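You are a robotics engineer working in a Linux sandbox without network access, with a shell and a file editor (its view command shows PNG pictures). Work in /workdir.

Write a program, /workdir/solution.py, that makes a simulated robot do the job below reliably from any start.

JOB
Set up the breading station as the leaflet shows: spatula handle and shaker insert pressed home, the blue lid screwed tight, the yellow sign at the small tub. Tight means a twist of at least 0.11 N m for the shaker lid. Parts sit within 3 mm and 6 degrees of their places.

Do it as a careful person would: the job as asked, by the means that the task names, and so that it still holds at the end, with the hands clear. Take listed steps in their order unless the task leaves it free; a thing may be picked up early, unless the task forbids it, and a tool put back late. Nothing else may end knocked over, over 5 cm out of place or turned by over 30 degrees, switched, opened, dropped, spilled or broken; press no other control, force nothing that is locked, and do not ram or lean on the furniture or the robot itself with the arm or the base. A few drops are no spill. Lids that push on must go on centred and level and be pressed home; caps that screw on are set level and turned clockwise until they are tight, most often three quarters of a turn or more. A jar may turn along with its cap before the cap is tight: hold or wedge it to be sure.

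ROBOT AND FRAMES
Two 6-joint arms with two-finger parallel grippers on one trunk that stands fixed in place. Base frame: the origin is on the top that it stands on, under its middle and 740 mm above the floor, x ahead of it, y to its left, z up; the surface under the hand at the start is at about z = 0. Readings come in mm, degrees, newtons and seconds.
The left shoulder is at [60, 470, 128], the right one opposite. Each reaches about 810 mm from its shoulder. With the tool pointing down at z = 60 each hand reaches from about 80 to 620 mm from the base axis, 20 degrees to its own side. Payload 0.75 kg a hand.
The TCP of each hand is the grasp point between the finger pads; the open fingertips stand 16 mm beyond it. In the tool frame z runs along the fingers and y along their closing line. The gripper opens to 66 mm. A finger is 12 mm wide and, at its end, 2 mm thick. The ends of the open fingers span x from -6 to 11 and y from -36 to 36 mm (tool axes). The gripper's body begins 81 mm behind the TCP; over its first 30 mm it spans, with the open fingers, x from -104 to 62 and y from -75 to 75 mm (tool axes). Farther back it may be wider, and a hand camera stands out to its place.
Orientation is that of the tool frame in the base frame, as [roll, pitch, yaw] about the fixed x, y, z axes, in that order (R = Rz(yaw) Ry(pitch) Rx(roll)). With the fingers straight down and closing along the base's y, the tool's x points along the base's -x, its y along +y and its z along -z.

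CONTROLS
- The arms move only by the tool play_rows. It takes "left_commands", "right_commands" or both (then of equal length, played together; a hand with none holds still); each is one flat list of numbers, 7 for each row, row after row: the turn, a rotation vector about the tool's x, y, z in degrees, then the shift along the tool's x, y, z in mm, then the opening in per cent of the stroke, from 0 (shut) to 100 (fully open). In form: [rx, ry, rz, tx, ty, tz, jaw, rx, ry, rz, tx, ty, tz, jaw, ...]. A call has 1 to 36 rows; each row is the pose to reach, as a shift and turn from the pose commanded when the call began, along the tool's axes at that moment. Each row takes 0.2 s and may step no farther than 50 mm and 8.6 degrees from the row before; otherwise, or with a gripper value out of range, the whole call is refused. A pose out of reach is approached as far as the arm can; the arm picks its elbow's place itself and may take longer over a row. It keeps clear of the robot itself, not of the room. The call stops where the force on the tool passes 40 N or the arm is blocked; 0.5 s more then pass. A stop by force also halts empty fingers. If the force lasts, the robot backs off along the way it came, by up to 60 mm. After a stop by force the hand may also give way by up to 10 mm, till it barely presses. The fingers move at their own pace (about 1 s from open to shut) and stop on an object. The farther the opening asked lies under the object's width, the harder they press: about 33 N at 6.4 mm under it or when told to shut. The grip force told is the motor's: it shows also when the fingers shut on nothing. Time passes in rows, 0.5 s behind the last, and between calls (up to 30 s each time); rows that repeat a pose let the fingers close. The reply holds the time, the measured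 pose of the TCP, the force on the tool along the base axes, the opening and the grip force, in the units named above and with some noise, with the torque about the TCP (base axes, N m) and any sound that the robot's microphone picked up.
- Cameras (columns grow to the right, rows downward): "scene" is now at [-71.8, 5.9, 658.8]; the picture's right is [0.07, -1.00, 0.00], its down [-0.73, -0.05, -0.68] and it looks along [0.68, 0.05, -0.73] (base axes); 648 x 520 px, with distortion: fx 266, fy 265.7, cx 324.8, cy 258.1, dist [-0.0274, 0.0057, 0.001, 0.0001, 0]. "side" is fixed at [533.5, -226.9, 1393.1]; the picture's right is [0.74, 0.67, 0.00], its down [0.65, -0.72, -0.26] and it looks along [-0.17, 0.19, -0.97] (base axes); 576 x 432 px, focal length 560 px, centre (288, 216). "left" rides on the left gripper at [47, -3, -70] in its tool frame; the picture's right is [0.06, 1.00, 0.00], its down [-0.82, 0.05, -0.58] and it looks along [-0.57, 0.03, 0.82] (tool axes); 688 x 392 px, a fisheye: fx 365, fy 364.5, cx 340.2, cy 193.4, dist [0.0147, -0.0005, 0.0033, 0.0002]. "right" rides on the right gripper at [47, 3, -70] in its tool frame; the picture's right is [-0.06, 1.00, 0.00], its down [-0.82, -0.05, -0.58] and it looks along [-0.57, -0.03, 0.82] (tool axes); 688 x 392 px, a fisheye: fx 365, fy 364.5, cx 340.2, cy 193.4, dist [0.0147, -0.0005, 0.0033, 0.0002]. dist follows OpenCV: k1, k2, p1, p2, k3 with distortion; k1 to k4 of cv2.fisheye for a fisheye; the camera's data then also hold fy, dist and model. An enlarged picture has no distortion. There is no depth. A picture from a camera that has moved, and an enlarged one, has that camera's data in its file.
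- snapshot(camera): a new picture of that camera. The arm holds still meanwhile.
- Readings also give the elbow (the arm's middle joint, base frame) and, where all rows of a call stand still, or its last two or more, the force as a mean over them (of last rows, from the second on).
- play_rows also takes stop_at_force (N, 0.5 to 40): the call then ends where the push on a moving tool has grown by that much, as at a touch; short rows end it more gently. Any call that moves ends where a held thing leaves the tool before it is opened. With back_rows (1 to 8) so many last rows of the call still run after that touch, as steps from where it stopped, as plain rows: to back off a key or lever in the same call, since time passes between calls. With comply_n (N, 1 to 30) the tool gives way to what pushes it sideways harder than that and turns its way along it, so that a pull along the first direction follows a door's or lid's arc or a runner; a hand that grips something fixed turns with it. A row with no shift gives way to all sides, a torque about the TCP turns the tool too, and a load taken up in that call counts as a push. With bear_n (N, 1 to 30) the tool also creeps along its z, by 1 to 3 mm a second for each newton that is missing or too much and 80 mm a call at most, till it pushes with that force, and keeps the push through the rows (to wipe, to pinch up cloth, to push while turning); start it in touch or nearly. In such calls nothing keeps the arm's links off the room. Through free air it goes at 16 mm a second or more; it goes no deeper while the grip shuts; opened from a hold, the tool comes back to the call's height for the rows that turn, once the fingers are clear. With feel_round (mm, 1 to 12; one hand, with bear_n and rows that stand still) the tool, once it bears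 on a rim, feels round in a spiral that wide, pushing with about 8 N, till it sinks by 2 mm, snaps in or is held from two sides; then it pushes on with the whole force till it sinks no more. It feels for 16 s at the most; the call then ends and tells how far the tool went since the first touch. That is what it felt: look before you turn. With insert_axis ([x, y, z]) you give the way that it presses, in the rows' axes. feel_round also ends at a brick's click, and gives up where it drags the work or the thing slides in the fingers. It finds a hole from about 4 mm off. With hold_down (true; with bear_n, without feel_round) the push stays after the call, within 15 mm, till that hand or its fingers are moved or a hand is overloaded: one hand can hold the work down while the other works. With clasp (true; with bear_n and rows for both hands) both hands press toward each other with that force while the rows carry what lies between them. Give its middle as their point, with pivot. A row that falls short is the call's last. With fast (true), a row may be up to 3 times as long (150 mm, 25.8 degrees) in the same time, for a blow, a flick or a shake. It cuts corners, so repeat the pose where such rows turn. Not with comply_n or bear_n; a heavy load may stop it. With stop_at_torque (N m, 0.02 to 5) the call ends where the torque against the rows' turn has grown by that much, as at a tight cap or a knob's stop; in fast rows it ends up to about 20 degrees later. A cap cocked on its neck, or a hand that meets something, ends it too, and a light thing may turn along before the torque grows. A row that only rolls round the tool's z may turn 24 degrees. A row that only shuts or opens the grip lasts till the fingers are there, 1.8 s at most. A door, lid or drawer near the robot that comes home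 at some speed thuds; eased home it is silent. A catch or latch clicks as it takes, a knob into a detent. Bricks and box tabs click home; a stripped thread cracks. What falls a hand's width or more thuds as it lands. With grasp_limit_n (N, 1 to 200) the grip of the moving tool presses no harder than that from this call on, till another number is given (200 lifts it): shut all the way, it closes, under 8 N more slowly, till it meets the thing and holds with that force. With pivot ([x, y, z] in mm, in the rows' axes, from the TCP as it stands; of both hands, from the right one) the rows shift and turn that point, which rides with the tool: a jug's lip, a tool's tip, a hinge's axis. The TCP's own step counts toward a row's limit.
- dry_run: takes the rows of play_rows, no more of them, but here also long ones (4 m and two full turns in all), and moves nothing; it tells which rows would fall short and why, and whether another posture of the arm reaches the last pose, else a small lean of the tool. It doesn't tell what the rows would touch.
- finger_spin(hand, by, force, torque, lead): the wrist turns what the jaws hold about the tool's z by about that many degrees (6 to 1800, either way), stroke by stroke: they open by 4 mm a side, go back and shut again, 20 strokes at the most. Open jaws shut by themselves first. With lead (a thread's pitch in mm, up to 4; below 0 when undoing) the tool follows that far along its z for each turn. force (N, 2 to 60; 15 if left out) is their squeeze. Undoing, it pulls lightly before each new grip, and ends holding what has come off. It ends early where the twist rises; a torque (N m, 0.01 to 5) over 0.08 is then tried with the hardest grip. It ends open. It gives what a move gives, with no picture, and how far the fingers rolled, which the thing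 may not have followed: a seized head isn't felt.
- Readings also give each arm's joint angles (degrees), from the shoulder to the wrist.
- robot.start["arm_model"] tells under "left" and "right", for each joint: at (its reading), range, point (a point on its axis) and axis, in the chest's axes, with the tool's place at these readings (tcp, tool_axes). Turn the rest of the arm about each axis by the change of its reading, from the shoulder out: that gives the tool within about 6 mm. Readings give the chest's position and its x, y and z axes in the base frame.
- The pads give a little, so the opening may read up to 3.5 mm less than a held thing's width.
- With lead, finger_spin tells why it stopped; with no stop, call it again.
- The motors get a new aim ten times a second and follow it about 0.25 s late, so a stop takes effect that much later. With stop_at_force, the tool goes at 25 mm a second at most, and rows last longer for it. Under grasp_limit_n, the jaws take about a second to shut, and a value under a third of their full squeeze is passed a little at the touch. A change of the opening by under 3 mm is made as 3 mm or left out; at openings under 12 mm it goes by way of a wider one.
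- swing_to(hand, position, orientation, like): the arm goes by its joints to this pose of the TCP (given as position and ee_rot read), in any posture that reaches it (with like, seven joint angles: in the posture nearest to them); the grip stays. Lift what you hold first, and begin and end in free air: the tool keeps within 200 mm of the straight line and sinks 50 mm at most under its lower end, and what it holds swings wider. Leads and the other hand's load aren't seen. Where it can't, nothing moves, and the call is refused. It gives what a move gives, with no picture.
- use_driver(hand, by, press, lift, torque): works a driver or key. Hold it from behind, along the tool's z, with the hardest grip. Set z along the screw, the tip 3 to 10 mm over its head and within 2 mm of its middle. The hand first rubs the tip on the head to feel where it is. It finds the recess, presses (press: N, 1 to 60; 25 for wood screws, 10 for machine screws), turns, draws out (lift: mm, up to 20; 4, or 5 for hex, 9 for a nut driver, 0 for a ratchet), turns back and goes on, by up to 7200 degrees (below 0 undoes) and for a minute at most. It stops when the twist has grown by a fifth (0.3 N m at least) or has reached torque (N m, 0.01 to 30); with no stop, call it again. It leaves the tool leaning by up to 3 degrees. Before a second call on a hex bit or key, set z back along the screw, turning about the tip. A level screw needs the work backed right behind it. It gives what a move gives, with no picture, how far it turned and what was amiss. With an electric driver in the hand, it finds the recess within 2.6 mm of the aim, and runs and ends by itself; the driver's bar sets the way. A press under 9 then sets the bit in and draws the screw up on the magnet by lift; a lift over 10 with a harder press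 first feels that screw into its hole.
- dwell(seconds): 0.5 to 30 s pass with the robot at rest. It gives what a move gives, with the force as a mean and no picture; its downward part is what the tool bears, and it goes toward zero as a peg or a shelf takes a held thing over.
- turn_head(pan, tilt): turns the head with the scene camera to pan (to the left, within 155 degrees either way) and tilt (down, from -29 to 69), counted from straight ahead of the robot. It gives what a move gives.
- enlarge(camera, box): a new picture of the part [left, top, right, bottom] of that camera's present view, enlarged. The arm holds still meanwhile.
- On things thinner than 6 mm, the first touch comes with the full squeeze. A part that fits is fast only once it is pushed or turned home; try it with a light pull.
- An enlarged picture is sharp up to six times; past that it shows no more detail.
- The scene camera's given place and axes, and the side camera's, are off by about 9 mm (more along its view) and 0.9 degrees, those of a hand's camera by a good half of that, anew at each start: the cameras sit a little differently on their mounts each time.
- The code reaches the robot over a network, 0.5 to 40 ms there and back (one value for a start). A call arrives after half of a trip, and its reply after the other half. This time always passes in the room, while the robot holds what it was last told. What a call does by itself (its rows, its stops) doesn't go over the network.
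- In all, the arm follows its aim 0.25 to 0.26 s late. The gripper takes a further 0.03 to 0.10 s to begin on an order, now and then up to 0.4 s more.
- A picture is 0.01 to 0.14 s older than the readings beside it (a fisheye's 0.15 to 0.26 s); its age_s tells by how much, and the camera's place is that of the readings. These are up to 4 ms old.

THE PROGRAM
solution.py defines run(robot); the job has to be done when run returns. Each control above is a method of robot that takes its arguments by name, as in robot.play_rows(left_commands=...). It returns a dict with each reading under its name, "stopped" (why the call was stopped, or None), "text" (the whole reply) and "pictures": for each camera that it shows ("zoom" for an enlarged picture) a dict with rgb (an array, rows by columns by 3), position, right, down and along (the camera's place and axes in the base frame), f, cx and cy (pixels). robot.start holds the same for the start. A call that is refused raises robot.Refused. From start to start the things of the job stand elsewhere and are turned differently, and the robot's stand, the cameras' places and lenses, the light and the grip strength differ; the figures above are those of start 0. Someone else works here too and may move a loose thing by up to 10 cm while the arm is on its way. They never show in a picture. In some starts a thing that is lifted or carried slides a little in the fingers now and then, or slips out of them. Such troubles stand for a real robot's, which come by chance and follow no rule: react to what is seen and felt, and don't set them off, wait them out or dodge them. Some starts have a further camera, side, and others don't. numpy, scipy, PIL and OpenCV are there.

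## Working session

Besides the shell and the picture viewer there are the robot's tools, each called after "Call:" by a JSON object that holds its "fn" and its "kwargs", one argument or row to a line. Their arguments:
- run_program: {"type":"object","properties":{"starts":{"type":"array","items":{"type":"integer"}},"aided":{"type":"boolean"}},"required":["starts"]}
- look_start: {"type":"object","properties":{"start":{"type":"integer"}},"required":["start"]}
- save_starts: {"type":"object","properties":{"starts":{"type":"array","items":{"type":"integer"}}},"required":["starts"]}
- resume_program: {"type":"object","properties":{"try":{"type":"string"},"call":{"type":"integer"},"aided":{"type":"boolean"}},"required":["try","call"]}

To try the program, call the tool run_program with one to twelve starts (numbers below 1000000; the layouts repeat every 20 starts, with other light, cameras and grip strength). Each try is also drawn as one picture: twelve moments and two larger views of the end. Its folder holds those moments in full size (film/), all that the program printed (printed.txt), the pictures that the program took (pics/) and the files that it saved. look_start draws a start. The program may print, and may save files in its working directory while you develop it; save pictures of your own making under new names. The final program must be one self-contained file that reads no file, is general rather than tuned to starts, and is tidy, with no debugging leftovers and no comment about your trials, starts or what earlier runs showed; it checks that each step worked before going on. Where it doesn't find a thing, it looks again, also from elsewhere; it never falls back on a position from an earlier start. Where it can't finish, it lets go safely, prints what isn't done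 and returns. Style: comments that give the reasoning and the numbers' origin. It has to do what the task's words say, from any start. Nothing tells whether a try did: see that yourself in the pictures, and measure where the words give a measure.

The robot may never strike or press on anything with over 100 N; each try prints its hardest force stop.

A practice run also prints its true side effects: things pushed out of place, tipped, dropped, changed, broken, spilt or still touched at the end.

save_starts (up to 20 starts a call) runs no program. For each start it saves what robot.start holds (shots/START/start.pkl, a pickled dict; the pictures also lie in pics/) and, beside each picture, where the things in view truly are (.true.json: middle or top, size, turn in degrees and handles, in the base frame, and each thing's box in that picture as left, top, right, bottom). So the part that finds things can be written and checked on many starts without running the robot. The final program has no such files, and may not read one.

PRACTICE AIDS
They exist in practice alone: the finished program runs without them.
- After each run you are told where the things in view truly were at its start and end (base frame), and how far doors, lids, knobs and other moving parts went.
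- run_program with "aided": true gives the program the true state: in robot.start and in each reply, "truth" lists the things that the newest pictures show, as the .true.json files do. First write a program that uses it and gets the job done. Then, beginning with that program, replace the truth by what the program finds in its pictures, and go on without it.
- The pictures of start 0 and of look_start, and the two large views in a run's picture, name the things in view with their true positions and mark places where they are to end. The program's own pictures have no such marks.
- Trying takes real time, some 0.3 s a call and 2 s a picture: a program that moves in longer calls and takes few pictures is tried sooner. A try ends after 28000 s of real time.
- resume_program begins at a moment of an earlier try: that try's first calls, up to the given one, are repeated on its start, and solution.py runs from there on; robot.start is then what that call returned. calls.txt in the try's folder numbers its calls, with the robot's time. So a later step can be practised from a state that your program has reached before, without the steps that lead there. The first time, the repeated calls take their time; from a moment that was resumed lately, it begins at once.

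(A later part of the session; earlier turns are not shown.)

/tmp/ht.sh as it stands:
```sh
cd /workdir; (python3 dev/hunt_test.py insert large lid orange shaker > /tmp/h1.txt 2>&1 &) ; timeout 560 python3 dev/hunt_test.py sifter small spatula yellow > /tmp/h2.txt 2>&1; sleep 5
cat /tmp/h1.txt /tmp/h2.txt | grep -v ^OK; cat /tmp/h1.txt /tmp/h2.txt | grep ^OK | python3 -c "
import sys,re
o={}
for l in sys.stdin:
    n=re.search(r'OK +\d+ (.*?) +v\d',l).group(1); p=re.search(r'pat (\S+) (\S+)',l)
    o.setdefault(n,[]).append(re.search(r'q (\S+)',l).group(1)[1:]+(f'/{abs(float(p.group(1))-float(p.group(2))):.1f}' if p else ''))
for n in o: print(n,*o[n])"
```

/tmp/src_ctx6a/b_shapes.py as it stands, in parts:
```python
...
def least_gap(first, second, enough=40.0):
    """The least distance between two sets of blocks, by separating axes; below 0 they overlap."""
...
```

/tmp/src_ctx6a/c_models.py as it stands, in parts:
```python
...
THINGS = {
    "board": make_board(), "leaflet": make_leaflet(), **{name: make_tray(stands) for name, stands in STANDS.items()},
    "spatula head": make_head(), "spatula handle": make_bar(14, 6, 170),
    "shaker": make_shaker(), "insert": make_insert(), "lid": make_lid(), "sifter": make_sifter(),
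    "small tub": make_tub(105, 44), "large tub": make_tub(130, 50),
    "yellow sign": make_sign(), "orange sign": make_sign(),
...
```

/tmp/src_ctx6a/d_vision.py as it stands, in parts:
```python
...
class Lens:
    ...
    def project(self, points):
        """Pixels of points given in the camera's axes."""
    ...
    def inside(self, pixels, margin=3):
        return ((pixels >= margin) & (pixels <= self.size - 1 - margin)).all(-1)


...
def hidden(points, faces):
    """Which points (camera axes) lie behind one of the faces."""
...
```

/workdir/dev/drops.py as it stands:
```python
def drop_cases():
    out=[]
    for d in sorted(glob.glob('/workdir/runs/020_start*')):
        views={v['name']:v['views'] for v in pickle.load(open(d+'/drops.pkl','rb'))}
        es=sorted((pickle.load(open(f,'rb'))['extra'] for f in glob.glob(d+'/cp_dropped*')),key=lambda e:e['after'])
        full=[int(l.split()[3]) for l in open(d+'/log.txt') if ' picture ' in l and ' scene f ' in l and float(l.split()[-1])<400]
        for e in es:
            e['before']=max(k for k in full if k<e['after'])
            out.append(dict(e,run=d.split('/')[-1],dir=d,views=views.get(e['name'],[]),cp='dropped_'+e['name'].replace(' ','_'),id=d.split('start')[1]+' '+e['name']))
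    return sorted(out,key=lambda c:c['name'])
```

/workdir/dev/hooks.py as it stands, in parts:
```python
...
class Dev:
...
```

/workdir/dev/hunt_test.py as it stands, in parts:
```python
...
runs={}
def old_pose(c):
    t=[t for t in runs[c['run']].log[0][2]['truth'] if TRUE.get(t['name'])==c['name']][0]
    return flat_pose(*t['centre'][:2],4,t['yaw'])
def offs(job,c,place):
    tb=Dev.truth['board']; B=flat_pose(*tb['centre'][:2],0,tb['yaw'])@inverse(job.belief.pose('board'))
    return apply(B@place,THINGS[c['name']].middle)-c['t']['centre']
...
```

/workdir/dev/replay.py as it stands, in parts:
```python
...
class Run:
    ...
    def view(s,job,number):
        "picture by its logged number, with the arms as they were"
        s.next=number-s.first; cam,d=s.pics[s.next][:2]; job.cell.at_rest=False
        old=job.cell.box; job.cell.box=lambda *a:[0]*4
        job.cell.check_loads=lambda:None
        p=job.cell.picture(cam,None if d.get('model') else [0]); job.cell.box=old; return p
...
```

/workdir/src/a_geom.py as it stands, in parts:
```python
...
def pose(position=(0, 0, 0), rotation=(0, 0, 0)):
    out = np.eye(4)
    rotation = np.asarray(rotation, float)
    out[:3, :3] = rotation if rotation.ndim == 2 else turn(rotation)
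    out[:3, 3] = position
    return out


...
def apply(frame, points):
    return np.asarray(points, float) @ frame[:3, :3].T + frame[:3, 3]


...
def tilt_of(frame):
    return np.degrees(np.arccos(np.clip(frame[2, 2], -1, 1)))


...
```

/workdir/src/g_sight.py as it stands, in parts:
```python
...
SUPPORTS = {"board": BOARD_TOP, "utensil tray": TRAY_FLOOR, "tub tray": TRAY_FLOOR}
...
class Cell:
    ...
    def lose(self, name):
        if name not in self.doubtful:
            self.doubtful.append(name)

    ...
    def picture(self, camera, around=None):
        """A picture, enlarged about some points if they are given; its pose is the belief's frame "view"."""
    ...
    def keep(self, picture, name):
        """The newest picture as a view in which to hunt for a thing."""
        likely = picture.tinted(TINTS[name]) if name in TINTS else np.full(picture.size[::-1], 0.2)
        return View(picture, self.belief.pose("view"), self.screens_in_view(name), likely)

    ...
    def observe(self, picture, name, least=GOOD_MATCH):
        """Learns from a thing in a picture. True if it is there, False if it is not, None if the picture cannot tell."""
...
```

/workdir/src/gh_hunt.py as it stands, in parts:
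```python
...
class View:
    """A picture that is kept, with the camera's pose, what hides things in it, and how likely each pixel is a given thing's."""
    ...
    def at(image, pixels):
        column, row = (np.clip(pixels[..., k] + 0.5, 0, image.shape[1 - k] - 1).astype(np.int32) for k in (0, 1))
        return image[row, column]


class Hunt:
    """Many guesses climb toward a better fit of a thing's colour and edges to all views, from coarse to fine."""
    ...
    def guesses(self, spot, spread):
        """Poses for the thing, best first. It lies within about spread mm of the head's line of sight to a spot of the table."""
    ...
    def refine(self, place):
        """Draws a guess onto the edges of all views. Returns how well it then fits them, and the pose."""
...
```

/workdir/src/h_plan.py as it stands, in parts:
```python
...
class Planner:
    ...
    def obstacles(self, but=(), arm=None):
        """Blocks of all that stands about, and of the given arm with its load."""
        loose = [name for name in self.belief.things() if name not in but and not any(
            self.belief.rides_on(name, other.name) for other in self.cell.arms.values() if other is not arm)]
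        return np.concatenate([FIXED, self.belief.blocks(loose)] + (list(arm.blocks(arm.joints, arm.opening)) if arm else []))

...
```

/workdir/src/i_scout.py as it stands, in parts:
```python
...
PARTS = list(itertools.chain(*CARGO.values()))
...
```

```bash
cd /workdir && cat src/c_models.py; cat dev/hooks.py
```

```text
# ---------------------------------------------------------------------------------------------
# The things of the job. All sizes were measured from close-up pictures of them. Each thing's origin
# is the middle of its foot, and its x runs along its longer side.
# ---------------------------------------------------------------------------------------------

BOARD_TOP, TRAY_FLOOR = 12.0, 4.0
# Middle (x, y), outer size, top and wall of each holder on the board and each stand on the trays.
HOLDERS = {
    "spatula head": (-85.2, 84.0, 58.0, 20.9, 54.0, 4.5),
    "shaker": (74.3, 83.8, 59.9, 59.9, 35.6, 4.5),
    "small tub": (-82.1, -18.3, 107.2, 107.2, 19.3, 4.4),
    "large tub": (74.3, -18.4, 132.2, 132.2, 19.3, 4.4),
    "yellow sign": (-82.1, -101.7, 58.8, 13.6, 23.8, 3.9),
    "orange sign": (74.2, -101.7, 58.8, 13.6, 23.8, 3.9),
}
STANDS = {
    "utensil tray": [(62.1, -21.2, 58.1, 19.0, 40.0, 4.0), (70.3, 100.0, 24.0, 16.0, 43.5, 4.0)],
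    "tub tray": [(75.0, -100.2, 60.2, 14.6, 14.0, 4.0), (75.0, -20.0, 60.2, 14.6, 14.0, 4.0)],
}


class Thing:
    """period is the turn about z after which it looks the same, 0 for a round thing. Where its outline is the same
    upside down, patterns tell which way up it is: points on the edges of print, a hole or a hollow, the ways
    that those run, and the face's normal."""

    def __init__(self, shape, blocks, period, patterns=()):
        self.shape, self.blocks, self.period, self.patterns = shape, np.array(blocks), period, patterns
        corners = self.blocks.reshape(-1, 3)
        self.low, self.high = corners.min(0), corners.max(0)
        self.middle = (self.low + self.high) / 2
        self.corners = block(*(self.high - self.low)[:2], self.low[2], self.high[2], *self.middle[:2])

    def upside_down(self, place):
        return place @ pose(Z * self.high[2], X * 180)


def add_holder(shape, holder, foot, wall_trust, top_trust, throat_trust):
    x, y, width, depth, top, wall = holder
    chamfer = 2.2
    rings = [rect(width - 2 * inset, depth - 2 * inset, z, x, y)
             for inset, z in ((0, foot), (0, top), (wall - chamfer, top), (wall, top - chamfer), (wall, foot))]
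    shape.skin(rings, [wall_trust, top_trust, (throat_trust[0], 0.2 * throat_trust[1]), throat_trust, UNSEEN],
               [wall_trust, UNSEEN, UNSEEN, UNSEEN])
    return walls(rings[0], rings[1], wall)


def make_board():
    # The board and its holders' walls are wood on wood; only the grey rims stand out well.
    shape, blocks = Shape().skin([rect(310, 230, 0), rect(310, 230, BOARD_TOP)]), [block(310, 230, 0, BOARD_TOP)]
    for holder in HOLDERS.values():
        blocks += add_holder(shape, holder, BOARD_TOP, (0.15, 0), SHARP, SHARP)
    return Thing(shape, blocks, 360)


def make_tray(stands):
    rings = [rect(241 - inset, 331 - inset, z, corner=12) for inset, z in ((4, 8.7), (0, 12.7), (4, 14.7))]
    shape = Shape().skin(rings, [UNSEEN, (0.5, 0.5), UNSEEN], solid=False)
    blocks = [block(241, 331, 0, TRAY_FLOOR)] + walls(rect(241, 331, 0), rect(241, 331, 14), 6)
    for stand in stands:
        blocks += add_holder(shape, stand, TRAY_FLOOR, OUTLINE, FAINT, UNSEEN)
    return Thing(shape, blocks, 360)


def make_leaflet():
    # A sheet that leans back by 30 degrees on its stand.
    sheet = np.array([[[210, y + 3, z], [-210, y + 3, z], [-210, y, z], [210, y, z]] for y, z in ((-98, 1), (55, 265))], float)
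    bulk = np.r_[rect(420, 193, 0), rect(420, 44, 265, y=75)]
    return Thing(Shape().skin(sheet, [OUTLINE, SHARP], [SHARP]), [bulk], 360)


def make_head():
    blade = [rect(39.6, 2.4, 0), rect(47.6, 5.9, 4.6), rect(47.6, 10.9, 18.5), rect(47.6, 10.9, 55)]
    shape = Shape().skin(blade, [OUTLINE] * 3 + [UNSEEN], [OUTLINE, FAINT, FAINT])
    top = np.array([[23.8, 5.45], [7.45, 5.45], [7.45, 6.0]])  # it is a little thicker round the socket
    top = np.r_[top, top[::-1] * [-1, 1]]
    shape.skin([np.c_[np.r_[top, -top], np.full(12, z)] for z in (55, 75)], [UNSEEN, FAINT], [OUTLINE])
    return Thing(shape.mark(rect(14.9, 6.4, 75), SHARP), [block(47.6, 10.9, 0, 75)], 180)


def make_bar(width, depth, height, patterns=()):
    shape = Shape().skin([rect(width, depth, z, corner=0.8) for z in (0, height)], [OUTLINE, FAINT], [OUTLINE])
    return Thing(shape, [block(width, depth, 0, height)], 180, patterns)


def make_sign():
    word = np.array([[x, 0, z] for x in range(-16, 17, 2) for z in (27, 30)])
    return make_bar(50, 5, 42, [(word + 2.5 * side, Z, side) for side in (Y, -Y)])


def make_shaker():
    shape = Shape().skin([rect(side, side, z, corner=2) for side, z in ((49.5, 0), (49.5, 63), (40, 71.8))],
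                         [OUTLINE] * 3, [OUTLINE] * 2)
    neck = [(19.7, 71.8), (19.7, 81.5), (18.6, 82.6), (16, 82.6), (16, 89.4), (14.9, 90.5), (12.9, 90.5)]
    shape.skin([circle(*ring) for ring in neck], [OUTLINE, (1, 0.3), (1, 0.3), (0.5, 0.2), (1, 0.3), (1, 0.3), SHARP],
               [OUTLINE, OUTLINE, UNSEEN, OUTLINE, OUTLINE, UNSEEN])
    return Thing(shape, [block(49.5, 49.5, 0, 68), block(34, 34, 68, 90.5)], 90)


def ring_pattern(radius, z, normal):
    return circle(radius, z), np.cross(Z, circle(1, 0)), normal


def make_insert():
    shape = Shape().skin([circle(19.5, 0), circle(19.5, 9.6), circle(18.7, 10.4)], [OUTLINE, (1, 0.2), (1, 0.5)], [OUTLINE, UNSEEN])
    return Thing(shape.mark(circle(2.7, 10.4, sides=12), SHARP), [block(36, 36, 0, 10.4)], 0, [ring_pattern(2.7, 10.4, Z)])


def make_lid():
    shape = Shape().skin([circle(24.6, 0), circle(24.6, 24)], [OUTLINE, FAINT], [OUTLINE])
    return Thing(shape, [block(46, 46, 0, 24)], 0, [ring_pattern(20, 0, -Z)])


def make_sifter():
    shape = Shape().skin([rect(112.7, 112.7, 0), rect(112.7, 112.7, 8.6)], [(0.5, 0), SHARP], [OUTLINE])
    knob = [(5.1, 8.6), (5.1, 38.3), (7.9, 38.3), (11.2, 41.4), (11.2, 53.8), (7.9, 58)]
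    shape.skin([circle(*ring, sides=24) for ring in knob], [UNSEEN] * 2 + [OUTLINE] * 4, [OUTLINE, UNSEEN] + [OUTLINE] * 3)
    return Thing(shape.mark(rect(104, 104, 8.6), (0.5, 0.5)), [block(112.7, 112.7, 0, 8.6), block(22, 22, 8.6, 58)], 90)


def make_tub(side, height):
    # The walls, 2.7 thick, draw in by 4.5 toward the foot.
    rings = [rect(side - 9, side - 9, 6, corner=12), rect(side, side, height, corner=12),
             rect(side - 5.4, side - 5.4, height, corner=9.3), rect(side - 24.7, side - 24.7, 2.5, corner=9.4)]
    shape = Shape(milky=True).skin(rings, [OUTLINE, FAINT, OUTLINE, (0.5, 0.5)], [OUTLINE, UNSEEN, UNSEEN])
    foot = side - 10
    return Thing(shape, [block(foot, foot, 0, 2.5)] + walls(rect(foot, foot, 0), rect(side, side, height), 2.7), 90)


THINGS = {
    "board": make_board(), "leaflet": make_leaflet(), **{name: make_tray(stands) for name, stands in STANDS.items()},
    "spatula head": make_head(), "spatula handle": make_bar(14, 6, 170),
    "shaker": make_shaker(), "insert": make_insert(), "lid": make_lid(), "sifter": make_sifter(),
    "small tub": make_tub(105, 44), "large tub": make_tub(130, 50),
    "yellow sign": make_sign(), "orange sign": make_sign(),
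}
# Their colours in the pictures, as red against green and yellow against blue (see Picture).
TINTS = {
    "utensil tray": (0.02, 0.08), "tub tray": (0.0, 0.05), "leaflet": (0.03, 0.1), "spatula head": (1.2, 0.6),
    "spatula handle": (0.37, 0.77), "shaker": (0.0, 0.39), "insert": (0.03, 0.1), "lid": (-0.4, -0.55),
    "sifter": (0.03, 0.1), "yellow sign": (0.15, 0.92), "orange sign": (0.52, 0.84),
}


# ---------------------------------------------------------------------------------------------
# The gripper, in the tool's axes.
# ---------------------------------------------------------------------------------------------

STROKE, TIP = 66.0, 16.0
# Cross-sections of a finger as its camera shows them: z, least and most x, inner and outer face from the jaw's opening.
FINGER = [(-66, -23, 27, 2, 22), (-50, -21, 29, 2, 22), (-41, -19, 21, 1.7, 21), (-28, -15.1, 17.8, 3.1, 18.6), (TIP, -1.5, 8.9, -0.1, 0.3)]
# Rail, camera, motor bracket and wrist; together they fill the span that is given for the gripper's body.
BODY = np.array([block(60, 150, -115, -81), block(48, 56, -115, -58, x=48), block(104, 70, -140, -83, x=-52), block(80, 80, -235, -115)])


def finger_rings(opening, side):
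    return [rect(high - low, outer - inner, z, (high + low) / 2, side * (opening + inner + outer) / 2)
            for z, low, high, inner, outer in FINGER]


@functools.lru_cache(maxsize=8)
def finger_shape(opening):
    shape = Shape()
    for side in (1, -1):
        shape.skin(finger_rings(opening, side), [UNSEEN] * 4 + [OUTLINE], [UNSEEN] * 3 + [OUTLINE])
    return shape


@functools.cache
def finger_blocks(opening):
    out = []
    for side in (1, -1):
        rings = finger_rings(opening, side)
        out += [np.r_[rings[3], rings[4]], np.r_[rings[1], rings[3]], np.r_[rings[1] - 31 * Z, rings[1]]]
    return np.array(out)


# ---- development hooks (not in the final program)
import os as _os, time as _time, pickle as _pickle
class Dev:
    log = None; t0 = _time.process_time(); pending = None; count = 0; truth = {}; now = 0.0; save = True; keep = []
def note(text):
    if Dev.log is None: Dev.log = open('log.txt', 'w', buffering=1)
    Dev.log.write(f"{Dev.now:6.1f} {_time.process_time() - Dev.t0:5.1f} {text}\n")
def flush_picture():
    if Dev.pending is not None and Dev.save:
        name, im = Dev.pending
        _os.makedirs('over', exist_ok=True); cv2.imwrite(f'over/{name}.jpg', im[..., ::-1], [cv2.IMWRITE_JPEG_QUALITY, 88])
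    Dev.pending = None
def note_picture(cell, camera, picture):
    flush_picture(); Dev.count += 1
    if Dev.save: _os.makedirs('raw', exist_ok=True); cv2.imwrite(f'raw/{Dev.count:03d}_{camera}.jpg', picture.rgb[..., ::-1], [cv2.IMWRITE_JPEG_QUALITY, 96])
    Dev.pending = (f"{Dev.count:03d}_{camera}", np.ascontiguousarray(cv2.LUT(picture.rgb, (255 * (np.arange(256) / 255.) ** 0.7).astype(np.uint8))))
    note(f"   picture {Dev.count} {camera} f {picture.focal[0]:.0f}")
def note_match(cell, picture, name, found, place):
    if found is None or not found.count: note(f"      {name}: not in view"); return
    w = cell.belief.pose('view')[:3, :3]
    note(f"      {name}: q {found.quality:.2f} n {found.count} sur {found.surprise:.0f} step {(w @ found.step[:3]).round(1)} {(w @ found.step[3:]).round(1)}")
    px = found.outline.lay(moved(place, found.step))[0]
    for p, o, wt in zip(px, found.offsets, found.weight):
        colour = ((0, 255, 0) if abs(o) < 1 and wt > 0 else (255, 0, 255)) if found.quality >= GOOD_MATCH else (255, 0, 0)
        cv2.circle(Dev.pending[1], tuple(np.rint(p * 4).astype(int)), 3, colour, -1, cv2.LINE_AA, 2)
TRUE={'breading board':'board','small breading tub':'small tub','mayo sign':'yellow sign','large breading tub':'large tub','crumbs sign':'orange sign','crumb sifter':'sifter','spatula head':'spatula head','herb shaker':'shaker','spatula handle':'spatula handle','shaker insert':'insert','shaker lid':'lid','utensil tray':'utensil tray','tub tray':'tub tray','breading station leaflet':'leaflet'}
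class Logged:
    def __init__(s, robot):
        s.r = robot; s.start = robot.start; s.Refused = robot.Refused; s.calls = 0; s.file = open('calls.pkl', 'wb'); s.keep('start', {}, robot.start)
    def keep(s, name, k, r):
        Dev.now = r.get('time', Dev.now)
        for t in r.get('truth', []): Dev.truth[TRUE.get(t['name'])] = dict(t, when=Dev.now)
        _pickle.dump((name, k, {**r, 'pictures': {c: {a: b for a, b in d.items() if a != 'rgb'} for c, d in r.get('pictures', {}).items()}}), s.file); s.file.flush()
    def __getattr__(s, name):
        f = getattr(s.r, name)
        def g(**k):
            s.calls += 1
            r = f(**k); s.keep(name, k, r)
            if name not in ('snapshot', 'enlarge', 'dwell'):
                h = k.get('hand') or ('left' if 'left_commands' in k else 'right')
                usual = ('left_', 'right_', 'chest', 'head pan', 'time', 'truth')
                extra = [l for l in r['text'].split('\n') if l and not l.startswith(usual) and 'joints allow' not in l]
                note(f"         #{s.calls} {name} {h[0]} {len(k.get(h + '_commands', [])) // 7} { {a: (np.round(b, 2).tolist()) for a, b in k.items() if 'commands' not in a and a != 'hand'} or ''} F{r[h + '_force']} T{r[h + '_wrist_torque']} w{r[h + '_grip_width']} {r['stopped'] or ''} {' | '.join(extra)[:400]}")
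            return r
        return g
def note_state(job, name=None, arm=None):
    b = job.belief; o = []
    for a in job.arms.values():
        if arm in (None, a): o.append(f"{a.name} sd {np.sqrt(np.diag(b.scatter(a.name, 'board'))).round(1)} zeros {a.linkage.zeros.round(1)}")
    if name:
        base = SEATS[name].base if arm is None or arm.load == name or b.frames[name].parent == SEATS[name].base else arm.name
        o = [f"{name} vs {base} sd {np.sqrt(np.diag(b.scatter(name, base))).round(2)}"]
        if arm is not None and arm.load == name: o.append(f"slid {difference(inverse(arm.grasp.pose) , b.frames[name].local).round(1)}")
        t, tb = Dev.truth.get(name), Dev.truth.get('board')
        if t and tb:
            B = flat_pose(*tb['centre'][:2], 0, tb['yaw']) @ inverse(b.pose('board')); P = B @ b.pose(name)
            o.append(f"truth-est {(np.array(t['centre']) - apply(P, THINGS[name].middle)).round(1)} yaw {wrap(t['yaw'] - yaw_of(P), THINGS[name].period or 1e-3):.0f} tilt {t['tilt']}/{tilt_of(P):.0f} age {Dev.now - t['when']:.0f}")
    note('      STATE ' + '; '.join(o))
def note_found(job, name, q):
    b = job.belief; P = b.pose(name); t, tb = Dev.truth.get(name), Dev.truth.get('board'); o = ''
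    if t and tb:
        P2 = flat_pose(*tb['centre'][:2], 0, tb['yaw']) @ inverse(b.pose('board')) @ P
        o = f"truth-est {(np.array(t['centre']) - apply(P2, THINGS[name].middle)).round(1)} tilt {t['tilt']}"
    note(f"NOTE found {name} q {q:.2f} at {apply(P, THINGS[name].middle).round().astype(int)} tilt {tilt_of(P):.0f} {o}")
def _plain(x):
    return {k: v for k, v in vars(x).items() if isinstance(v, (np.ndarray, float, int, str, list, tuple, bool, type(None), np.floating, set, collections.Counter)) and k != 'memory'}
def checkpoint(job, label, **extra):
    b = job.belief
    state = dict(frames={n: (f.parent, f.local) for n, f in b.frames.items() if isinstance(f, Frame)}, slots=b.slots, cov=b.covariance, extra=extra, count=Dev.count, truth=Dev.truth,
                 lenses={n: vars(l) for n, l in job.cell.lenses.items()}, memory=(job.memory[0] and dict(vars(job.memory[0]), maps={}, slopes=None), job.memory[1]), job=_plain(job), doubtful=job.cell.doubtful,
                 arms={n: (_plain(a), _plain(a.linkage), _plain(a.linkage.true), _plain(a.model), _plain(a.grasp) if getattr(a, 'grasp', None) else None) for n, a in job.arms.items()})
    calls = job.cell.robot.calls
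    _pickle.dump(state, open(f"cp_{label.replace(' ', '_')}.pkl", 'wb'))
    note(f"=== CHECKPOINT {label} call {calls}")
def restore(robot, path):
    state = _pickle.load(open(path, 'rb'))
    first = _pickle.load(open('/workdir/shots/0/start.pkl', 'rb'))
    now = robot.start; robot.start = first; job = Job(robot); robot.start = now; b = job.belief
    b.slots, b.covariance = state['slots'], state['cov']
    for n, (p, l) in state['frames'].items(): b.frames[n] = Frame(p, l)
    for n, v in state['lenses'].items(): vars(job.cell.lenses[n]).update(v)
    vars(job).update(state['job']); job.cell.doubtful = list(state['doubtful']); job.seated = set(job.seated) | {'board'}
    if state.get('memory', [None])[0]:
        p = Picture.__new__(Picture); vars(p).update(state['memory'][0]); job.memory = p, state['memory'][1]
    for n, (a, l, t, m, g) in state['arms'].items():
        arm = job.arms[n]; vars(arm).update(a); vars(arm.linkage).update(l); vars(arm.linkage.true).update(t); vars(arm.model).update(m)
        if g: arm.grasp = copy.copy(GRASPS['lid'][0]); vars(arm.grasp).update(g)
    Dev.count, Dev.truth = state['count'], state['truth']
    return job, state['extra']
_run = run
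def run(robot):
    import traceback
    try:
        experiment(Logged(robot))
    except Exception:
        note(traceback.format_exc()); print(traceback.format_exc()[-600:])
    flush_picture(); print('cpu', round(_time.process_time() - Dev.t0), 'pictures', Dev.count)
def experiment(robot):
    _run(robot)
    if 'truth' in robot.start: robot.snapshot(camera='scene')
Dev.drops = {}
_follow = Arm.follow
def _dropping(self, stations, step=40.0, touching=False, **o):
    "practice only: lets the load go at a share of its way"
    if step == 30.0 and Dev.drops.get(self.load):
        name = self.load; f = Dev.drops[name].pop(0)
        if f is None: return _follow(self, stations, step, touching, **o)
        path = self.spaced([self.joints] + list(stations), step, 7.0); k = max(1, int(round(f * len(path))))
        if k > 3: _follow(self, path[:k - 3], 33.0)
        self.jaw = self.held_at + 6
        note(f"NOTE drop {name} {f:.2f} at {(self.tool_at(path[max(k - 2, 0)]) @ self.cell.belief.frames[name].local)[:3, 3].round().astype(int)}")
        self.play(self.spaced([self.command] + [self.command_for(p, self.heading) for p in path[max(k - 3, 0):k]], 45.0, 8.3))
        self.jaw = 0; self.play([self.command] * 2)
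        return "dropped"
    return _follow(self, stations, step, touching, **o)
Arm.follow = _dropping
```

```bash
cd /workdir && grep -n "FIND\|NOTE found" runs/021_start0/log.txt | cut -c1-150 | head -50; grep "hunt " runs/021_start0/log.txt | awk '{ if ($0 ~ /q 0\.(4[5-9]|[5-9])/) print }' | cut -c14-130 | awk '!s[$2 $3 $4 $5 $6 $7]++' | head -60; cat dev/ht.sh; cat dev/hunt_test.py
```

```text
400: 167.5  38.9    FIND spatula handle
424: 180.9  48.8 NOTE found spatula handle q 0.83 at [ 435 -344   17] tilt 94 truth-est [ 0.6 -1.  -0.1] tilt 86
652: 305.4  62.2    FIND shaker
673: 318.8  70.7 NOTE found shaker q 0.59 at [ 334 -289   51] tilt 1 truth-est [ 1.2  0.6 -0.9] tilt 0
753: 362.0  75.8    FIND shaker
777: 376.3  86.1 NOTE found shaker q 0.66 at [ 286 -224   29] tilt 89 truth-est [ 1.  -0.5 -0.2] tilt 90
778: 376.3  86.1    FIND insert
839: 436.4 108.1 NOTE found insert q 0.70 at [ 210 -254   10] tilt 1 truth-est [-0.1 -0.1 -0.6] tilt 0
1059: 552.3 123.3    FIND insert
1080: 562.6 131.8 NOTE found insert q 0.86 at [ 510 -230   19] tilt 178 truth-est [0.4 1.4 0.5] tilt 180
1489: 786.6 177.0    FIND insert
1522: 812.4 185.6 NOTE found insert q 0.55 at [168 -71  25] tilt 88 truth-est [ 1.2 -1.7 -0.4] tilt 90
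1523: 812.4 185.6    FIND shaker
1561: 850.6 196.2 NOTE found shaker q 0.68 at [211 -62  25] tilt 89 truth-est [ 1.1 -0.7  0.1] tilt 90
1741: 967.7 218.8    FIND insert
1768: 986.9 227.5 NOTE found insert q 0.63 at [460 -13 102] tilt 1 truth-est [-0.2  1.6  0.1] tilt 0
1913:1070.7 238.8    FIND lid
1942:1098.5 251.0 NOTE found lid q 0.91 at [252 -81  20] tilt 155 truth-est [-0.4 -0.3  0.7] tilt 156
2380:1380.2 305.5    FIND small tub
2409:1404.9 316.3 NOTE found small tub q 0.61 at [333 194  41] tilt 0 truth-est [-2.6 -0.3  1.2] tilt 0
2410:1404.9 316.3    FIND yellow sign
2448:1442.8 330.7 NOTE found yellow sign q 0.56 at [348  49  40] tilt 4 truth-est [-70.9 242.7 -13.7] tilt 29
2735:1570.8 353.9    FIND sifter
2765:1593.9 375.1 NOTE found sifter q 0.74 at [ 421 -162   43] tilt 8 truth-est [ 1.1  0.5 -1.7] tilt 8
3094:1783.0 407.6    FIND yellow sign
3164:1858.8 443.9 NOTE found yellow sign q 0.61 at [347  50  38] tilt 176 truth-est [-70.1 241.8 -11.9] tilt 29
3165:1858.8 443.9    FIND sifter
3196:1895.4 461.5 NOTE found sifter q 0.46 at [192 206  36] tilt 6 truth-est [-2.1 -2.   4.7] tilt 7
3197:1895.4 461.5    FIND large tub
3228:1933.0 481.6 NOTE found large tub q 0.72 at [194 207  34] tilt 7 truth-est [-2.  -1.5  0.4] tilt 7
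3338:2001.7 497.1    FIND sifter
3367:2025.8 514.2 NOTE found sifter q 0.67 at [357 -13  47] tilt 0 truth-est [-0.6  0.1 -1.7] tilt 0
3643:2285.6 622.9    FIND yellow sign
3674:2313.4 639.5 NOTE found yellow sign q 0.54 at [347  50  38] tilt 3 truth-est [-69.2 241.7 -11.9] tilt 29
3675:2313.4 639.5    FIND sifter
3733:2381.7 669.8 NOTE found sifter q 0.50 at [359 -22  42] tilt 2 truth-est [ -44.1 -152.8  -14.2] tilt 138
3734:2381.7 669.8    FIND large tub
3772:2430.1 688.5 NOTE found large tub q 0.53 at [ 197 -129   25] tilt 1 truth-est [ 1.7 -1.9  0.2] tilt 0
3906:2507.6 704.2    FIND sifter
3932:2525.9 719.0 NOTE found sifter q 0.86 at [ 395 -153   29] tilt 138 truth-est [ 2.2 -0.5 -0.5] tilt 138
4226:2675.8 753.7    FIND yellow sign
4259:2701.5 771.0 NOTE found yellow sign q 0.53 at [349  50  42] tilt 175 truth-est [-71.8 241.9 -15.4] tilt 29
4490:2899.2 846.1    FIND yellow sign
4519:2923.8 867.9 NOTE found yellow sign q 0.56 at [199 -53  49] tilt 173 truth-est [ 78.9 346.7 -22.3] tilt 29
4520:2923.8 867.9    FIND sifter
4558:2976.2 881.8 NOTE found sifter q 0.48 at [133 -33  46] tilt 9 truth-est [ 0.5 -0.4 -1.1] tilt 9
4559:2976.2 881.8    FIND spatula handle
4597:3016.2 901.3 NOTE found spatula handle q 0.76 at [439 113 133] tilt 4 truth-est [ 0.   0.4 19.2] tilt 177
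4598:3016.2 901.3    FIND large tub
4636:3064.2 917.4 NOTE found large tub q 0.57 at [135 -31  37] tilt 9 truth-est [-0.5 -0.1  1.8] tilt 9
      hunt spatula handle spot [ 432. -372.    0.] 45: q 0.83 gap -0.0 at [ 435. -344.   17.] tilt 94
      hunt shaker spot [ 348. -316.    0.] 23: q 0.59 gap 0.7 at [ 334. -289.   51.] tilt 1
      hunt shaker spot [ 312. -232.    0.] 23: q 0.66 gap -1.1 at [ 286. -224.   29.] tilt 89
      hunt insert spot [ 240. -216.    0.] 11: q 0.70 gap -5.9 at [ 210. -254.   10.] tilt 1
      hunt insert spot [ 520. -228.    0.] 11: q 0.85 gap -0.4 at [ 510. -230.   19.] tilt 179
      hunt insert spot [184. -72.   0.] 11: q 0.65 gap 6.3 at [168. -71.  25.] tilt 92
      hunt shaker spot [252. -64.   0.] 23: q 0.67 gap -5.9 at [211. -62.  25.] tilt 89
      hunt insert spot [548. -20.   0.] 11: q 0.73 gap -6.6 at [460. -13. 102.] tilt 1
      hunt lid spot [268. -84.   0.] 12: q 0.88 gap -2.0 at [252. -81.  20.] tilt 25
      hunt small tub spot [344. 200.   0.] 17: q 0.61 gap -0.7 at [333. 194.  41.] tilt 0
      hunt yellow sign spot [368. 120.   0.] 45: q 0.56 gap -0.7 at [348.  49.  40.] tilt 4
      hunt sifter spot [ 420. -128.    0.] 18: q 0.74 gap 1.3 at [ 421. -162.   43.] tilt 8
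      hunt yellow sign spot [168. 116.   0.] 45: q 0.51 gap 6.1 at [186. 144.  30.] tilt 13
      hunt yellow sign spot [240. 108.   0.] 45: q 0.55 gap -0.0 at [294. 120.  39.] tilt 148
      hunt sifter spot [232. 200.   0.] 18: q 0.46 gap -7.3 at [196. 209.  32.] tilt 5
      hunt large tub spot [232. 148.   0.] 19: q 0.82 gap -7.7 at [194. 207.  34.] tilt 7
      hunt sifter spot [356.   8.   0.] 18: q 0.66 gap 0.6 at [357. -13.  47.] tilt 0
      hunt yellow sign spot [332. -36.   0.] 15: q 0.54 gap -2.7 at [347.  50.  38.] tilt 177
      hunt sifter spot [ 288. -184.    0.] 18: q 0.49 gap -0.0 at [358. -20.  46.] tilt 3
      hunt large tub spot [ 280. -124.    0.] 19: q 0.53 gap -0.7 at [ 197. -129.   25.] tilt 1
      hunt sifter spot [ 352. -204.    0.] 18: q 0.65 gap 1.6 at [ 385. -185.   65.] tilt 42
      hunt yellow sign spot [360.  60.   0.] 45: q 0.59 gap -7.7 at [304. 140.  32.] tilt 34
      hunt yellow sign spot [288. -32.   0.] 15: q 0.47 gap -8.9 at [244. -15.  25.] tilt 12
      hunt sifter spot [176. -36.   0.] 18: q 0.48 gap -10.5 at [130. -29.  45.] tilt 9
      hunt spatula handle spot [428.  36.   0.] 36: q 0.86 gap -9.8 at [439. 113. 133.] tilt 4
      hunt large tub spot [232. -32.   0.] 19: q 0.67 gap -24.4 at [135. -31.  37.] tilt 9
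      hunt spatula handle spot [144. 156.   0.] 36: q 0.46 gap -3.3 at [152. 159.  25.] tilt 105
      hunt spatula head spot [308. 188.   0.] 20: q 0.80 gap -4.4 at [260. 169.  65.] tilt 108
cd /workdir; python3 dev/hunt_test.py insert large lid orange shaker > /tmp/h1.txt 2>&1 & python3 dev/hunt_test.py sifter small spatula yellow > /tmp/h2.txt 2>&1; wait
cat /tmp/h1.txt /tmp/h2.txt | grep -v ^OK; cat /tmp/h1.txt /tmp/h2.txt | grep ^OK | python3 -c "
import sys,re
o={}
for l in sys.stdin:
    n=re.search(r'OK +\d+ (.*?) +v\d',l).group(1); p=re.search(r'pat (\S+) (\S+)',l); s=re.search(r'spot (\d)',l).group(1)
    o.setdefault(n,[]).append(re.search(r'q (\S+)',l).group(1)[1:]+(f'/{float(p.group(1)):.1f},{float(p.group(2)):.1f}' if p else '')+('' if s=='0' else '#'+s))
for n in o: print(n,*o[n])"
exec(open('/workdir/dev/replay.py').read()); exec(open('/workdir/dev/drops.py').read())
Dev.save=False
runs={}
def old_pose(c):
    t=[t for t in runs[c['run']].log[0][2]['truth'] if TRUE.get(t['name'])==c['name']][0]
    return flat_pose(*t['centre'][:2],4,t['yaw'])
def offs(job,c,place):
    tb=Dev.truth['board']; B=flat_pose(*tb['centre'][:2],0,tb['yaw'])@inverse(job.belief.pose('board'))
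    return apply(B@place,THINGS[c['name']].middle)-c['t']['centre']
if __name__=='__main__':
  for c in drop_cases():
    if len(sys.argv)>1 and not any(a in c['id'] for a in sys.argv[1:]): continue
    R=runs.setdefault(c['run'],Run(c['run'])); job=R.job(c['cp']); cell=job.cell; b=job.belief; name=c['name']; t0=time.process_time()
    job.memory=R.view(job,c['before']),{name:old_pose(c)}
    after=R.view(job,c['after']); E=b.pose('view'); eye=E[:3,3]
    likely,spots=job.spots(name,after,E,c['last'][:3,3]); sc=np.array(c['t']['centre'])
    ses=[np.linalg.norm((s+(eye-s)*sc[2]/eye[2]-sc)[:2]) for s,_ in spots]
    rank=next((k for k,(e,(s,sp)) in enumerate(zip(ses,spots)) if e<2.2*sp+10),int(np.argmin(ses))); spot,spread=spots[rank]
    views=[cell.keep(R.view(job,c['after']+3),name)]
    for k in c['views']:
        p=R.view(job,k)
        for s in SUPPORTS: cell.observe(p,s)
        views.append(cell.keep(p,name))
    hunt=Hunt(name,View(after,E,None,likely),views,0)
    fits=[hunt.refine(g) for g in hunt.guesses(spot,spread)+[old_pose(c)]]; k=int(np.argmax([f[0] for f in fits])); q,place=fits[k]
    pa=hunt.pattern(place),hunt.pattern(THINGS[name].upside_down(place)); place=hunt.right_way_up(place)
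    o=offs(job,c,place); tt=tilt_of(place); te=abs(tt-c['t']['tilt']) if 'handle' not in name else min(abs(tt-c['t']['tilt']),abs(180-tt-c['t']['tilt']))
    ok=np.linalg.norm(o)<4 and te<5
    print(f"{'OK ' if ok else 'BAD'} {c['id']:18} v{len(views)-1} spot {rank}/{ses[rank]:.0f}/{spread:.0f} q {q:.2f} k{k} off {o.round().astype(int)} tilt {tt:.0f}/{c['t']['tilt']}",f"pat {max(pa):.2f} {min(pa):.2f}" if THINGS[name].patterns else '',f"{time.process_time()-t0:.0f}s",flush=True)
    os.makedirs('/workdir/dev/found',exist_ok=True); pickle.dump(dict(ok=ok,place=place,q=q),open(f"/workdir/dev/found/{c['id'].replace(' ','_')}.pkl",'wb'))
    ims=[]
    for v in views:
        ol=Outline(v.picture,THINGS[name].shape,v.inverse@place,v.screens,count=120); px=ol.lay(v.inverse@place)[0] if len(ol.points) else np.zeros((1,2))
        m=v.picture.project(apply(v.inverse,sc-0)); r=max(np.max(hunt.half)*1.7*v.picture.focal[0]/np.linalg.norm(apply(v.inverse,sc)),20); k=120/r
        im=cv2.warpAffine(cv2.LUT(v.picture.rgb,(255*(np.arange(256)/255)**.7).astype(np.uint8)),np.array([[k,0,120-k*m[0]],[0,k,120-k*m[1]]]),(240,240))
        for p in (px-m)*k+120: cv2.circle(im,tuple(np.rint(p).astype(int)),1,(255,0,255),-1)
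        ims.append(im)
    while len(ims)<3: ims.append(ims[0]*0)
    im=np.hstack(ims); cv2.putText(im,c['id'],(2,12),0,.45,(255,255,0),1); cv2.imwrite(f"/tmp/w/h_{c['id'].replace(' ','_')}.png",im[...,::-1])
```

```bash
cd /workdir && sed -n 1,140p src/d_vision.py; cat dev/replay.py
```

```text
# ---------------------------------------------------------------------------------------------
# Vision: a shape's edges are laid over a picture and moved till they lie on the picture's edges.
# ---------------------------------------------------------------------------------------------

class Lens:
    def __init__(self, data):
        axes = np.c_[data["right"], data["down"], data["along"]]
        self.stated = pose(data["position"], Rotation.from_matrix(axes).as_matrix())
        self.focal = np.array([data["f"], data.get("fy", data["f"])])
        self.centre = np.array([data["cx"], data["cy"]]) - 0.5  # array indices count from a pixel's middle
        self.model, self.dist = data.get("model"), data.get("dist")
        self.size = np.array(data["rgb"].shape[1::-1])

    def project(self, points):
        """Pixels of points given in the camera's axes."""
        x, y, z = points[..., 0], points[..., 1], points[..., 2]
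        if self.model == "fisheye":
            radius = np.sqrt(x * x + y * y) + 1e-9
            angle = np.arctan2(radius, z)
            square = np.minimum(angle * angle, 2.0)
            k = [float(v) for v in self.dist]
            scale = angle * (1 + square * (k[0] + square * (k[1] + square * (k[2] + square * k[3])))) / radius
            x, y = x * scale, y * scale
        else:
            z = np.maximum(z, 1.0)
            x, y = x / z, y / z
            if self.model == "radial":
                k1, k2, p1, p2 = (float(v) for v in self.dist[:4])
                square = x * x + y * y
                scale = 1 + square * (k1 + square * k2)
                x, y = (x * scale + 2 * p1 * x * y + p2 * (square + 2 * x * x),
                        y * scale + 2 * p2 * x * y + p1 * (square + 2 * y * y))
        return np.stack([x * float(self.focal[0]) + float(self.centre[0]), y * float(self.focal[1]) + float(self.centre[1])], -1)

    def inside(self, pixels, margin=3):
        return ((pixels >= margin) & (pixels <= self.size - 1 - margin)).all(-1)


class Picture(Lens):
    BINS = 8  # directions in which edges are told apart

    def __init__(self, data):
        super().__init__(data)
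        self.rgb = data["rgb"]  #DBG
        # Logarithms make an edge equally strong in light and in shade; the offset keeps the grain of dark parts down.
        red, green, blue = cv2.split(np.log(cv2.GaussianBlur(data["rgb"].astype(np.float32), (0, 0), 0.9) + 25))
        self.colour = cv2.merge([(red + green + blue) / 3, 1.2 * (red - green), 1.2 * ((red + green) / 2 - blue)])
        self.slopes = [cv2.Sobel(self.colour, cv2.CV_32F, *order, scale=0.125) for order in ((1, 0), (0, 1))]
        self.grain = max(float(np.median(np.linalg.norm(self.slopes[0][::3, ::3], axis=2))), 0.002)
        self.maps = {}

    def likeness(self, strength):
        """0 to 1: how far a colour slope stands out of the grain."""
        return strength ** 2 / (strength ** 2 + (3 * self.grain + 0.004) ** 2)

    def edge_map(self, cell):
        """For each direction, how much of an edge lies within about one cell (a power of two, in pixels)."""
        if cell not in self.maps:
            if cell == 1:
                dx, dy = self.slopes
                xx, xy, yy = (cv2.transform(a * b, np.ones((1, 3), np.float32)) for a, b in ((dx, dx), (dx, dy), (dy, dy)))
                layers = []
                for k in range(self.BINS):
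                    angle = 2 * np.pi * k / self.BINS
                    lead = (xx - yy) * float(np.cos(angle)) + xy * float(2 * np.sin(angle))
                    aligned = np.maximum(lead, 0) / (xx + yy + 1e-9)
                    layers.append((self.likeness(np.sqrt(xx + yy)) * aligned ** 3 * 255).astype(np.uint8))
                peaks = np.array(layers)
            else:
                self.edge_map(cell // 2)
                finer = self.maps[cell // 2][0]
                finer = np.pad(finer, ((0, 0), (0, finer.shape[1] % 2), (0, finer.shape[2] % 2)))
                peaks = np.maximum(np.maximum(finer[:, ::2, ::2], finer[:, 1::2, ::2]),
                                   np.maximum(finer[:, ::2, 1::2], finer[:, 1::2, 1::2]))
            soft = np.array([cv2.GaussianBlur(layer, (3, 3), 0.7) for layer in peaks])
            # The border stands for all that lies outside the picture: neither for nor against a match.
            self.maps[cell] = peaks, np.pad(soft, ((0, 0), (1, 1), (1, 1)), constant_values=int(soft.mean()) + 25)
        return self.maps[cell][1]

    def edginess(self, pixels, ways, cell):
        """0 to 1 for each pixel: whether an edge that runs its way lies within about one cell."""
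        layers = self.edge_map(cell)
        _, rows, columns = layers.shape
        layer = np.rint(np.arctan2(ways[..., 0], -ways[..., 1]) * (self.BINS / np.pi)).astype(np.int32) % self.BINS
        column = np.clip((pixels[..., 0] + 0.5) / cell + 1, 0, columns - 1).astype(np.int32)
        row = np.clip((pixels[..., 1] + 0.5) / cell + 1, 0, rows - 1).astype(np.int32)
        return layers.take((layer * rows + row) * columns + column) / np.float32(255)

    def sample(self, image, pixels):
        pixels = pixels.astype(np.float32)
        return cv2.remap(image, pixels[..., 0], pixels[..., 1], cv2.INTER_LINEAR, borderMode=cv2.BORDER_REPLICATE)

    def tinted(self, tint):
        """0 to 1 for each pixel: how near it is to a colour. Shade and glare change a colour's strength most."""
        whiten = np.linalg.inv(root_of(np.diag([0.09, 0.13]) ** 2 + 0.05 * np.outer(tint, tint)))
        off = cv2.transform(self.colour, np.c_[np.zeros(2), whiten, -whiten @ tint])
        return np.exp(-0.5 * (off[..., 0] ** 2 + off[..., 1] ** 2))

    def nearest_edges(self, pixels, normals, reach):
        """For each pixel, the offset along its normal of the best edge within reach, and that edge's likeness."""
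        steps = np.arange(-np.ceil(reach) - 1, np.ceil(reach) + 1.1, 0.5)
        line = pixels[:, None] + steps[:, None] * normals[:, None]
        along = normals[:, None, ::-1] * [1, -1]
        dx, dy = (sum(self.sample(slope, line + k * along) for k in (-2, 0, 2)) / 3 for slope in self.slopes)
        across = np.linalg.norm(dx * normals[:, None, :1] + dy * normals[:, None, 1:], axis=2)
        sideways = np.linalg.norm(dx * along[..., :1] + dy * along[..., 1:], axis=2)
        middle, before, after = across[:, 1:-1], across[:, :-2], across[:, 2:]
        peak = (middle >= before) & (middle > after) & (sideways[:, 1:-1] < 0.7 * middle)
        merit = peak * self.likeness(middle) * middle ** 0.4 * np.exp(-(steps[1:-1] / reach) ** 2 * 1.5)
        rows, best = np.arange(len(pixels)), merit.argmax(1)
        a, b, c = before[rows, best], middle[rows, best], after[rows, best]
        offsets = steps[1:-1][best] + 0.25 * np.clip((c - a) / np.maximum(2 * b - a - c, 1e-9), -1, 1)
        return offsets, peak[rows, best] * self.likeness(b)


def hidden(points, faces):
    """Which points (camera axes) lie behind one of the faces."""
    rays = unit(points).astype(np.float32)
    normal = unit(np.cross(faces[:, 2] - faces[:, 0], faces[:, 3] - faces[:, 1]))
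    height = np.einsum("ij,ij->i", normal, faces[:, 0])
    # Only faces turned to the camera and near the points' line of sight can matter.
    sight = unit(rays.mean(0))
    middles = unit(faces.mean(1))
    spans = np.arccos(np.clip(np.einsum("ijk,ik->ij", unit(faces), middles).min(1), -1, 1))
    near = np.arccos(np.clip(middles @ sight, -1, 1)) < spans + np.arccos(np.clip((rays @ sight).min(), -1, 1))
    keep = near & (height < 0)
    faces, normal, height = faces[keep], normal[keep].astype(np.float32), height[keep].astype(np.float32)
    # The point is brought 0.8 mm nearer, so that the faces it lies on do not hide it.
    behind = (points - 0.8 * rays).astype(np.float32) @ normal.T < height
    for k in range(4):
        behind &= rays @ np.cross(faces[:, k], faces[:, (k + 1) % 4]).T.astype(np.float32) <= 0
    return behind.any(1)


class Outline:
    """Points on those edges of a shape that a camera sees; poses are the shape's in the camera's axes."""

    def __init__(self, picture, shape, place, screens, count=260, margin=3):
# replays the pictures of a run offline: R=Run(name); job=R.job(); R.goto(job,k) makes picture k the next one
exec(open('/workdir/dev/lib.py').read()); exec(open('/workdir/dev/hooks.py').read()); os.makedirs('/tmp/w',exist_ok=True); os.chdir('/tmp/w')
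LOG=[]; VERBOSE=[False]
def note(t):
    LOG.append(t)
    if VERBOSE[0]: print(t)
def checkpoint(*a,**k): pass
class Run:
    Refused=Exception
    def __init__(s,name):
        s.dir='/workdir/runs/'+name; s.log=calls(s.dir+'/calls.pkl'); s.pics=[]; last=s.log[0][2]; s.calls=0
        s.start=dict(s.log[0][2]); s.start['pictures']={c:dict(d,rgb=np.zeros((520,648,3) if c=='scene' else (392,688,3),np.uint8)) for c,d in s.start['pictures'].items()}
        files=sorted(glob.glob(s.dir+'/raw/*.jpg')); truth={}
        for i,(n,k,r) in enumerate(s.log[1:]):
            for t in r.get('truth',[]): truth={**truth,TRUE.get(t['name']):t}
            if n in('snapshot','enlarge'):
                if len(s.pics)<len(files): s.pics.append((k['camera'],list(r['pictures'].values())[0],last,files[len(s.pics)],truth,i+1))
            else: last=r
        s.first=int(files[0].split('/')[-1][:3]); s.next=0
    def data(s,k):
        cam,d,last,f,truth,_=s.pics[k]; return dict(d,rgb=np.ascontiguousarray(cv2.imread(f)[...,::-1]))
    def snapshot(s,camera,box=None):
        assert s.pics[s.next][0]==camera,(s.next,camera,s.pics[s.next][0])
        d=s.data(s.next); Dev.truth=s.pics[s.next][4]; s.next+=1; return {'pictures':{camera:d,'zoom':d}}
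    enlarge=snapshot
    def dwell(s,**k): return s.pics[min(s.next,len(s.pics)-1)][2]
    turn_head=dwell
    def job(s,cp=None):
        if cp: job=restore(s,f'{s.dir}/cp_{cp}.pkl')[0]; s.next=Dev.count-s.first+1
        else: job=Job(s); s.next=0
        return job
    def view(s,job,number):
        "picture by its logged number, with the arms as they were"
        s.next=number-s.first; cam,d=s.pics[s.next][:2]; job.cell.at_rest=False
        old=job.cell.box; job.cell.box=lambda *a:[0]*4
        job.cell.check_loads=lambda:None
        p=job.cell.picture(cam,None if d.get('model') else [0]); job.cell.box=old; return p
def follow(self,*a,**k): self.cell.at_rest=False
Arm.follow=follow; Mover.travel=lambda s,arm,j:follow(arm)
```

```bash
cd /workdir && cp -r src /tmp/src_ctx7 && cat dev/drops.py && cat > dev/false_test.py <<'EOF'
# features of true and false hunt results
exec(open('/workdir/dev/hunt_test.py').read().split("if __name__")[0])
half=int(sys.argv[1]); rng=np.random.default_rng(half); out=[]
def feats(hunt,place):
    pts=apply(place,hunt.bulk+hunt.thing.middle); col=[]
    for v in hunt.close:
        local=apply(v.inverse,pts); px=v.picture.project(local); seen=~hidden(local,v.screens)&v.picture.inside(px)
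        col.append((seen.mean(),View.at(v.likely,px)[seen].mean() if seen.any() else 0))
        if len(col)==1: first=seen
    ch=View.at(hunt.whole.likely,hunt.whole.picture.project(apply(hunt.whole.inverse,pts)))[first]
    col=np.array(col)
    return (col[:,0]@col[:,1])/max(col[:,0].sum(),1e-6), first.mean(), ch.mean() if len(ch) else 0
for i,c in enumerate(drop_cases()):
    if i%2!=half: continue
    R=runs.setdefault(c['run'],Run(c['run']))
    for name in [c['name']]+list(rng.choice([p for p in PARTS if p!=c['name']],2,replace=False)):
        job=R.job(c['cp']); cell=job.cell; b=job.belief; c2=dict(c,name=name)
        if name not in b.frames: continue
        was=b.pose(name); cell.lose(name); cell.lose(c['name'])
        job.memory=R.view(job,c['before']),{name:old_pose(c2)}
        after=R.view(job,c['after']); E=b.pose('view'); eye=E[:3,3]
        likely,spots=job.spots(name,after,E,c['last'][:3,3]); sc=np.array(c['t']['centre'])
        spot=eye+(sc-eye)*eye[2]/(eye[2]-sc[2]); spread=15 if name==c['name'] else 45
        views=[cell.keep(R.view(job,c['after']+3),name)]
        for k in c['views']:
            p=R.view(job,k)
            for s in SUPPORTS: cell.observe(p,s)
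            views.append(cell.keep(p,name))
        hunt=Hunt(name,View(after,E,None,likely),views,0)
        fits=[hunt.refine(g) for g in hunt.guesses(spot,spread)]
        t=Dev.truth.get(name)
        for q,place in fits:
            off=np.linalg.norm(offs(job,dict(c2,t=t),place)) if t else 999
            gap=least_gap(apply(place,THINGS[name].blocks),job.planner.obstacles(but=[name]))
            out.append((c['id'],name,name==c['name'],off,tilt_of(place),t and t['tilt'],q,gap,*feats(hunt,place)))
        pickle.dump(out,open(f'/tmp/false{half}.pkl','wb'))
EOF
(python3 dev/false_test.py 0 > /tmp/f0.txt 2>&1 &) ; (python3 dev/false_test.py 1 > /tmp/f1.txt 2>&1 &) ; sleep 60; cat /tmp/f0.txt /tmp/f1.txt; ls -la /tmp/false*.pkl
```

```text
def drop_cases():
    out=[]
    for d in sorted(glob.glob('/workdir/runs/020_start*')):
        views={v['name']:v['views'] for v in pickle.load(open(d+'/drops.pkl','rb'))}
        es=sorted((pickle.load(open(f,'rb'))['extra'] for f in glob.glob(d+'/cp_dropped*')),key=lambda e:e['after'])
        full=[int(l.split()[3]) for l in open(d+'/log.txt') if ' picture ' in l and ' scene f ' in l and float(l.split()[-1])<400]
        for e in es:
            e['before']=max(k for k in full if k<e['after'])
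            out.append(dict(e,run=d.split('/')[-1],dir=d,views=views.get(e['name'],[]),cp='dropped_'+e['name'].replace(' ','_'),id=d.split('start')[1]+' '+e['name']))
    return sorted(out,key=lambda c:c['name'])
-rw-r--r-- 1 agent agent 4074 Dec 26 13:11 /tmp/false0.pkl
-rw-r--r-- 1 agent agent 4450 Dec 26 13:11 /tmp/false1.pkl
```

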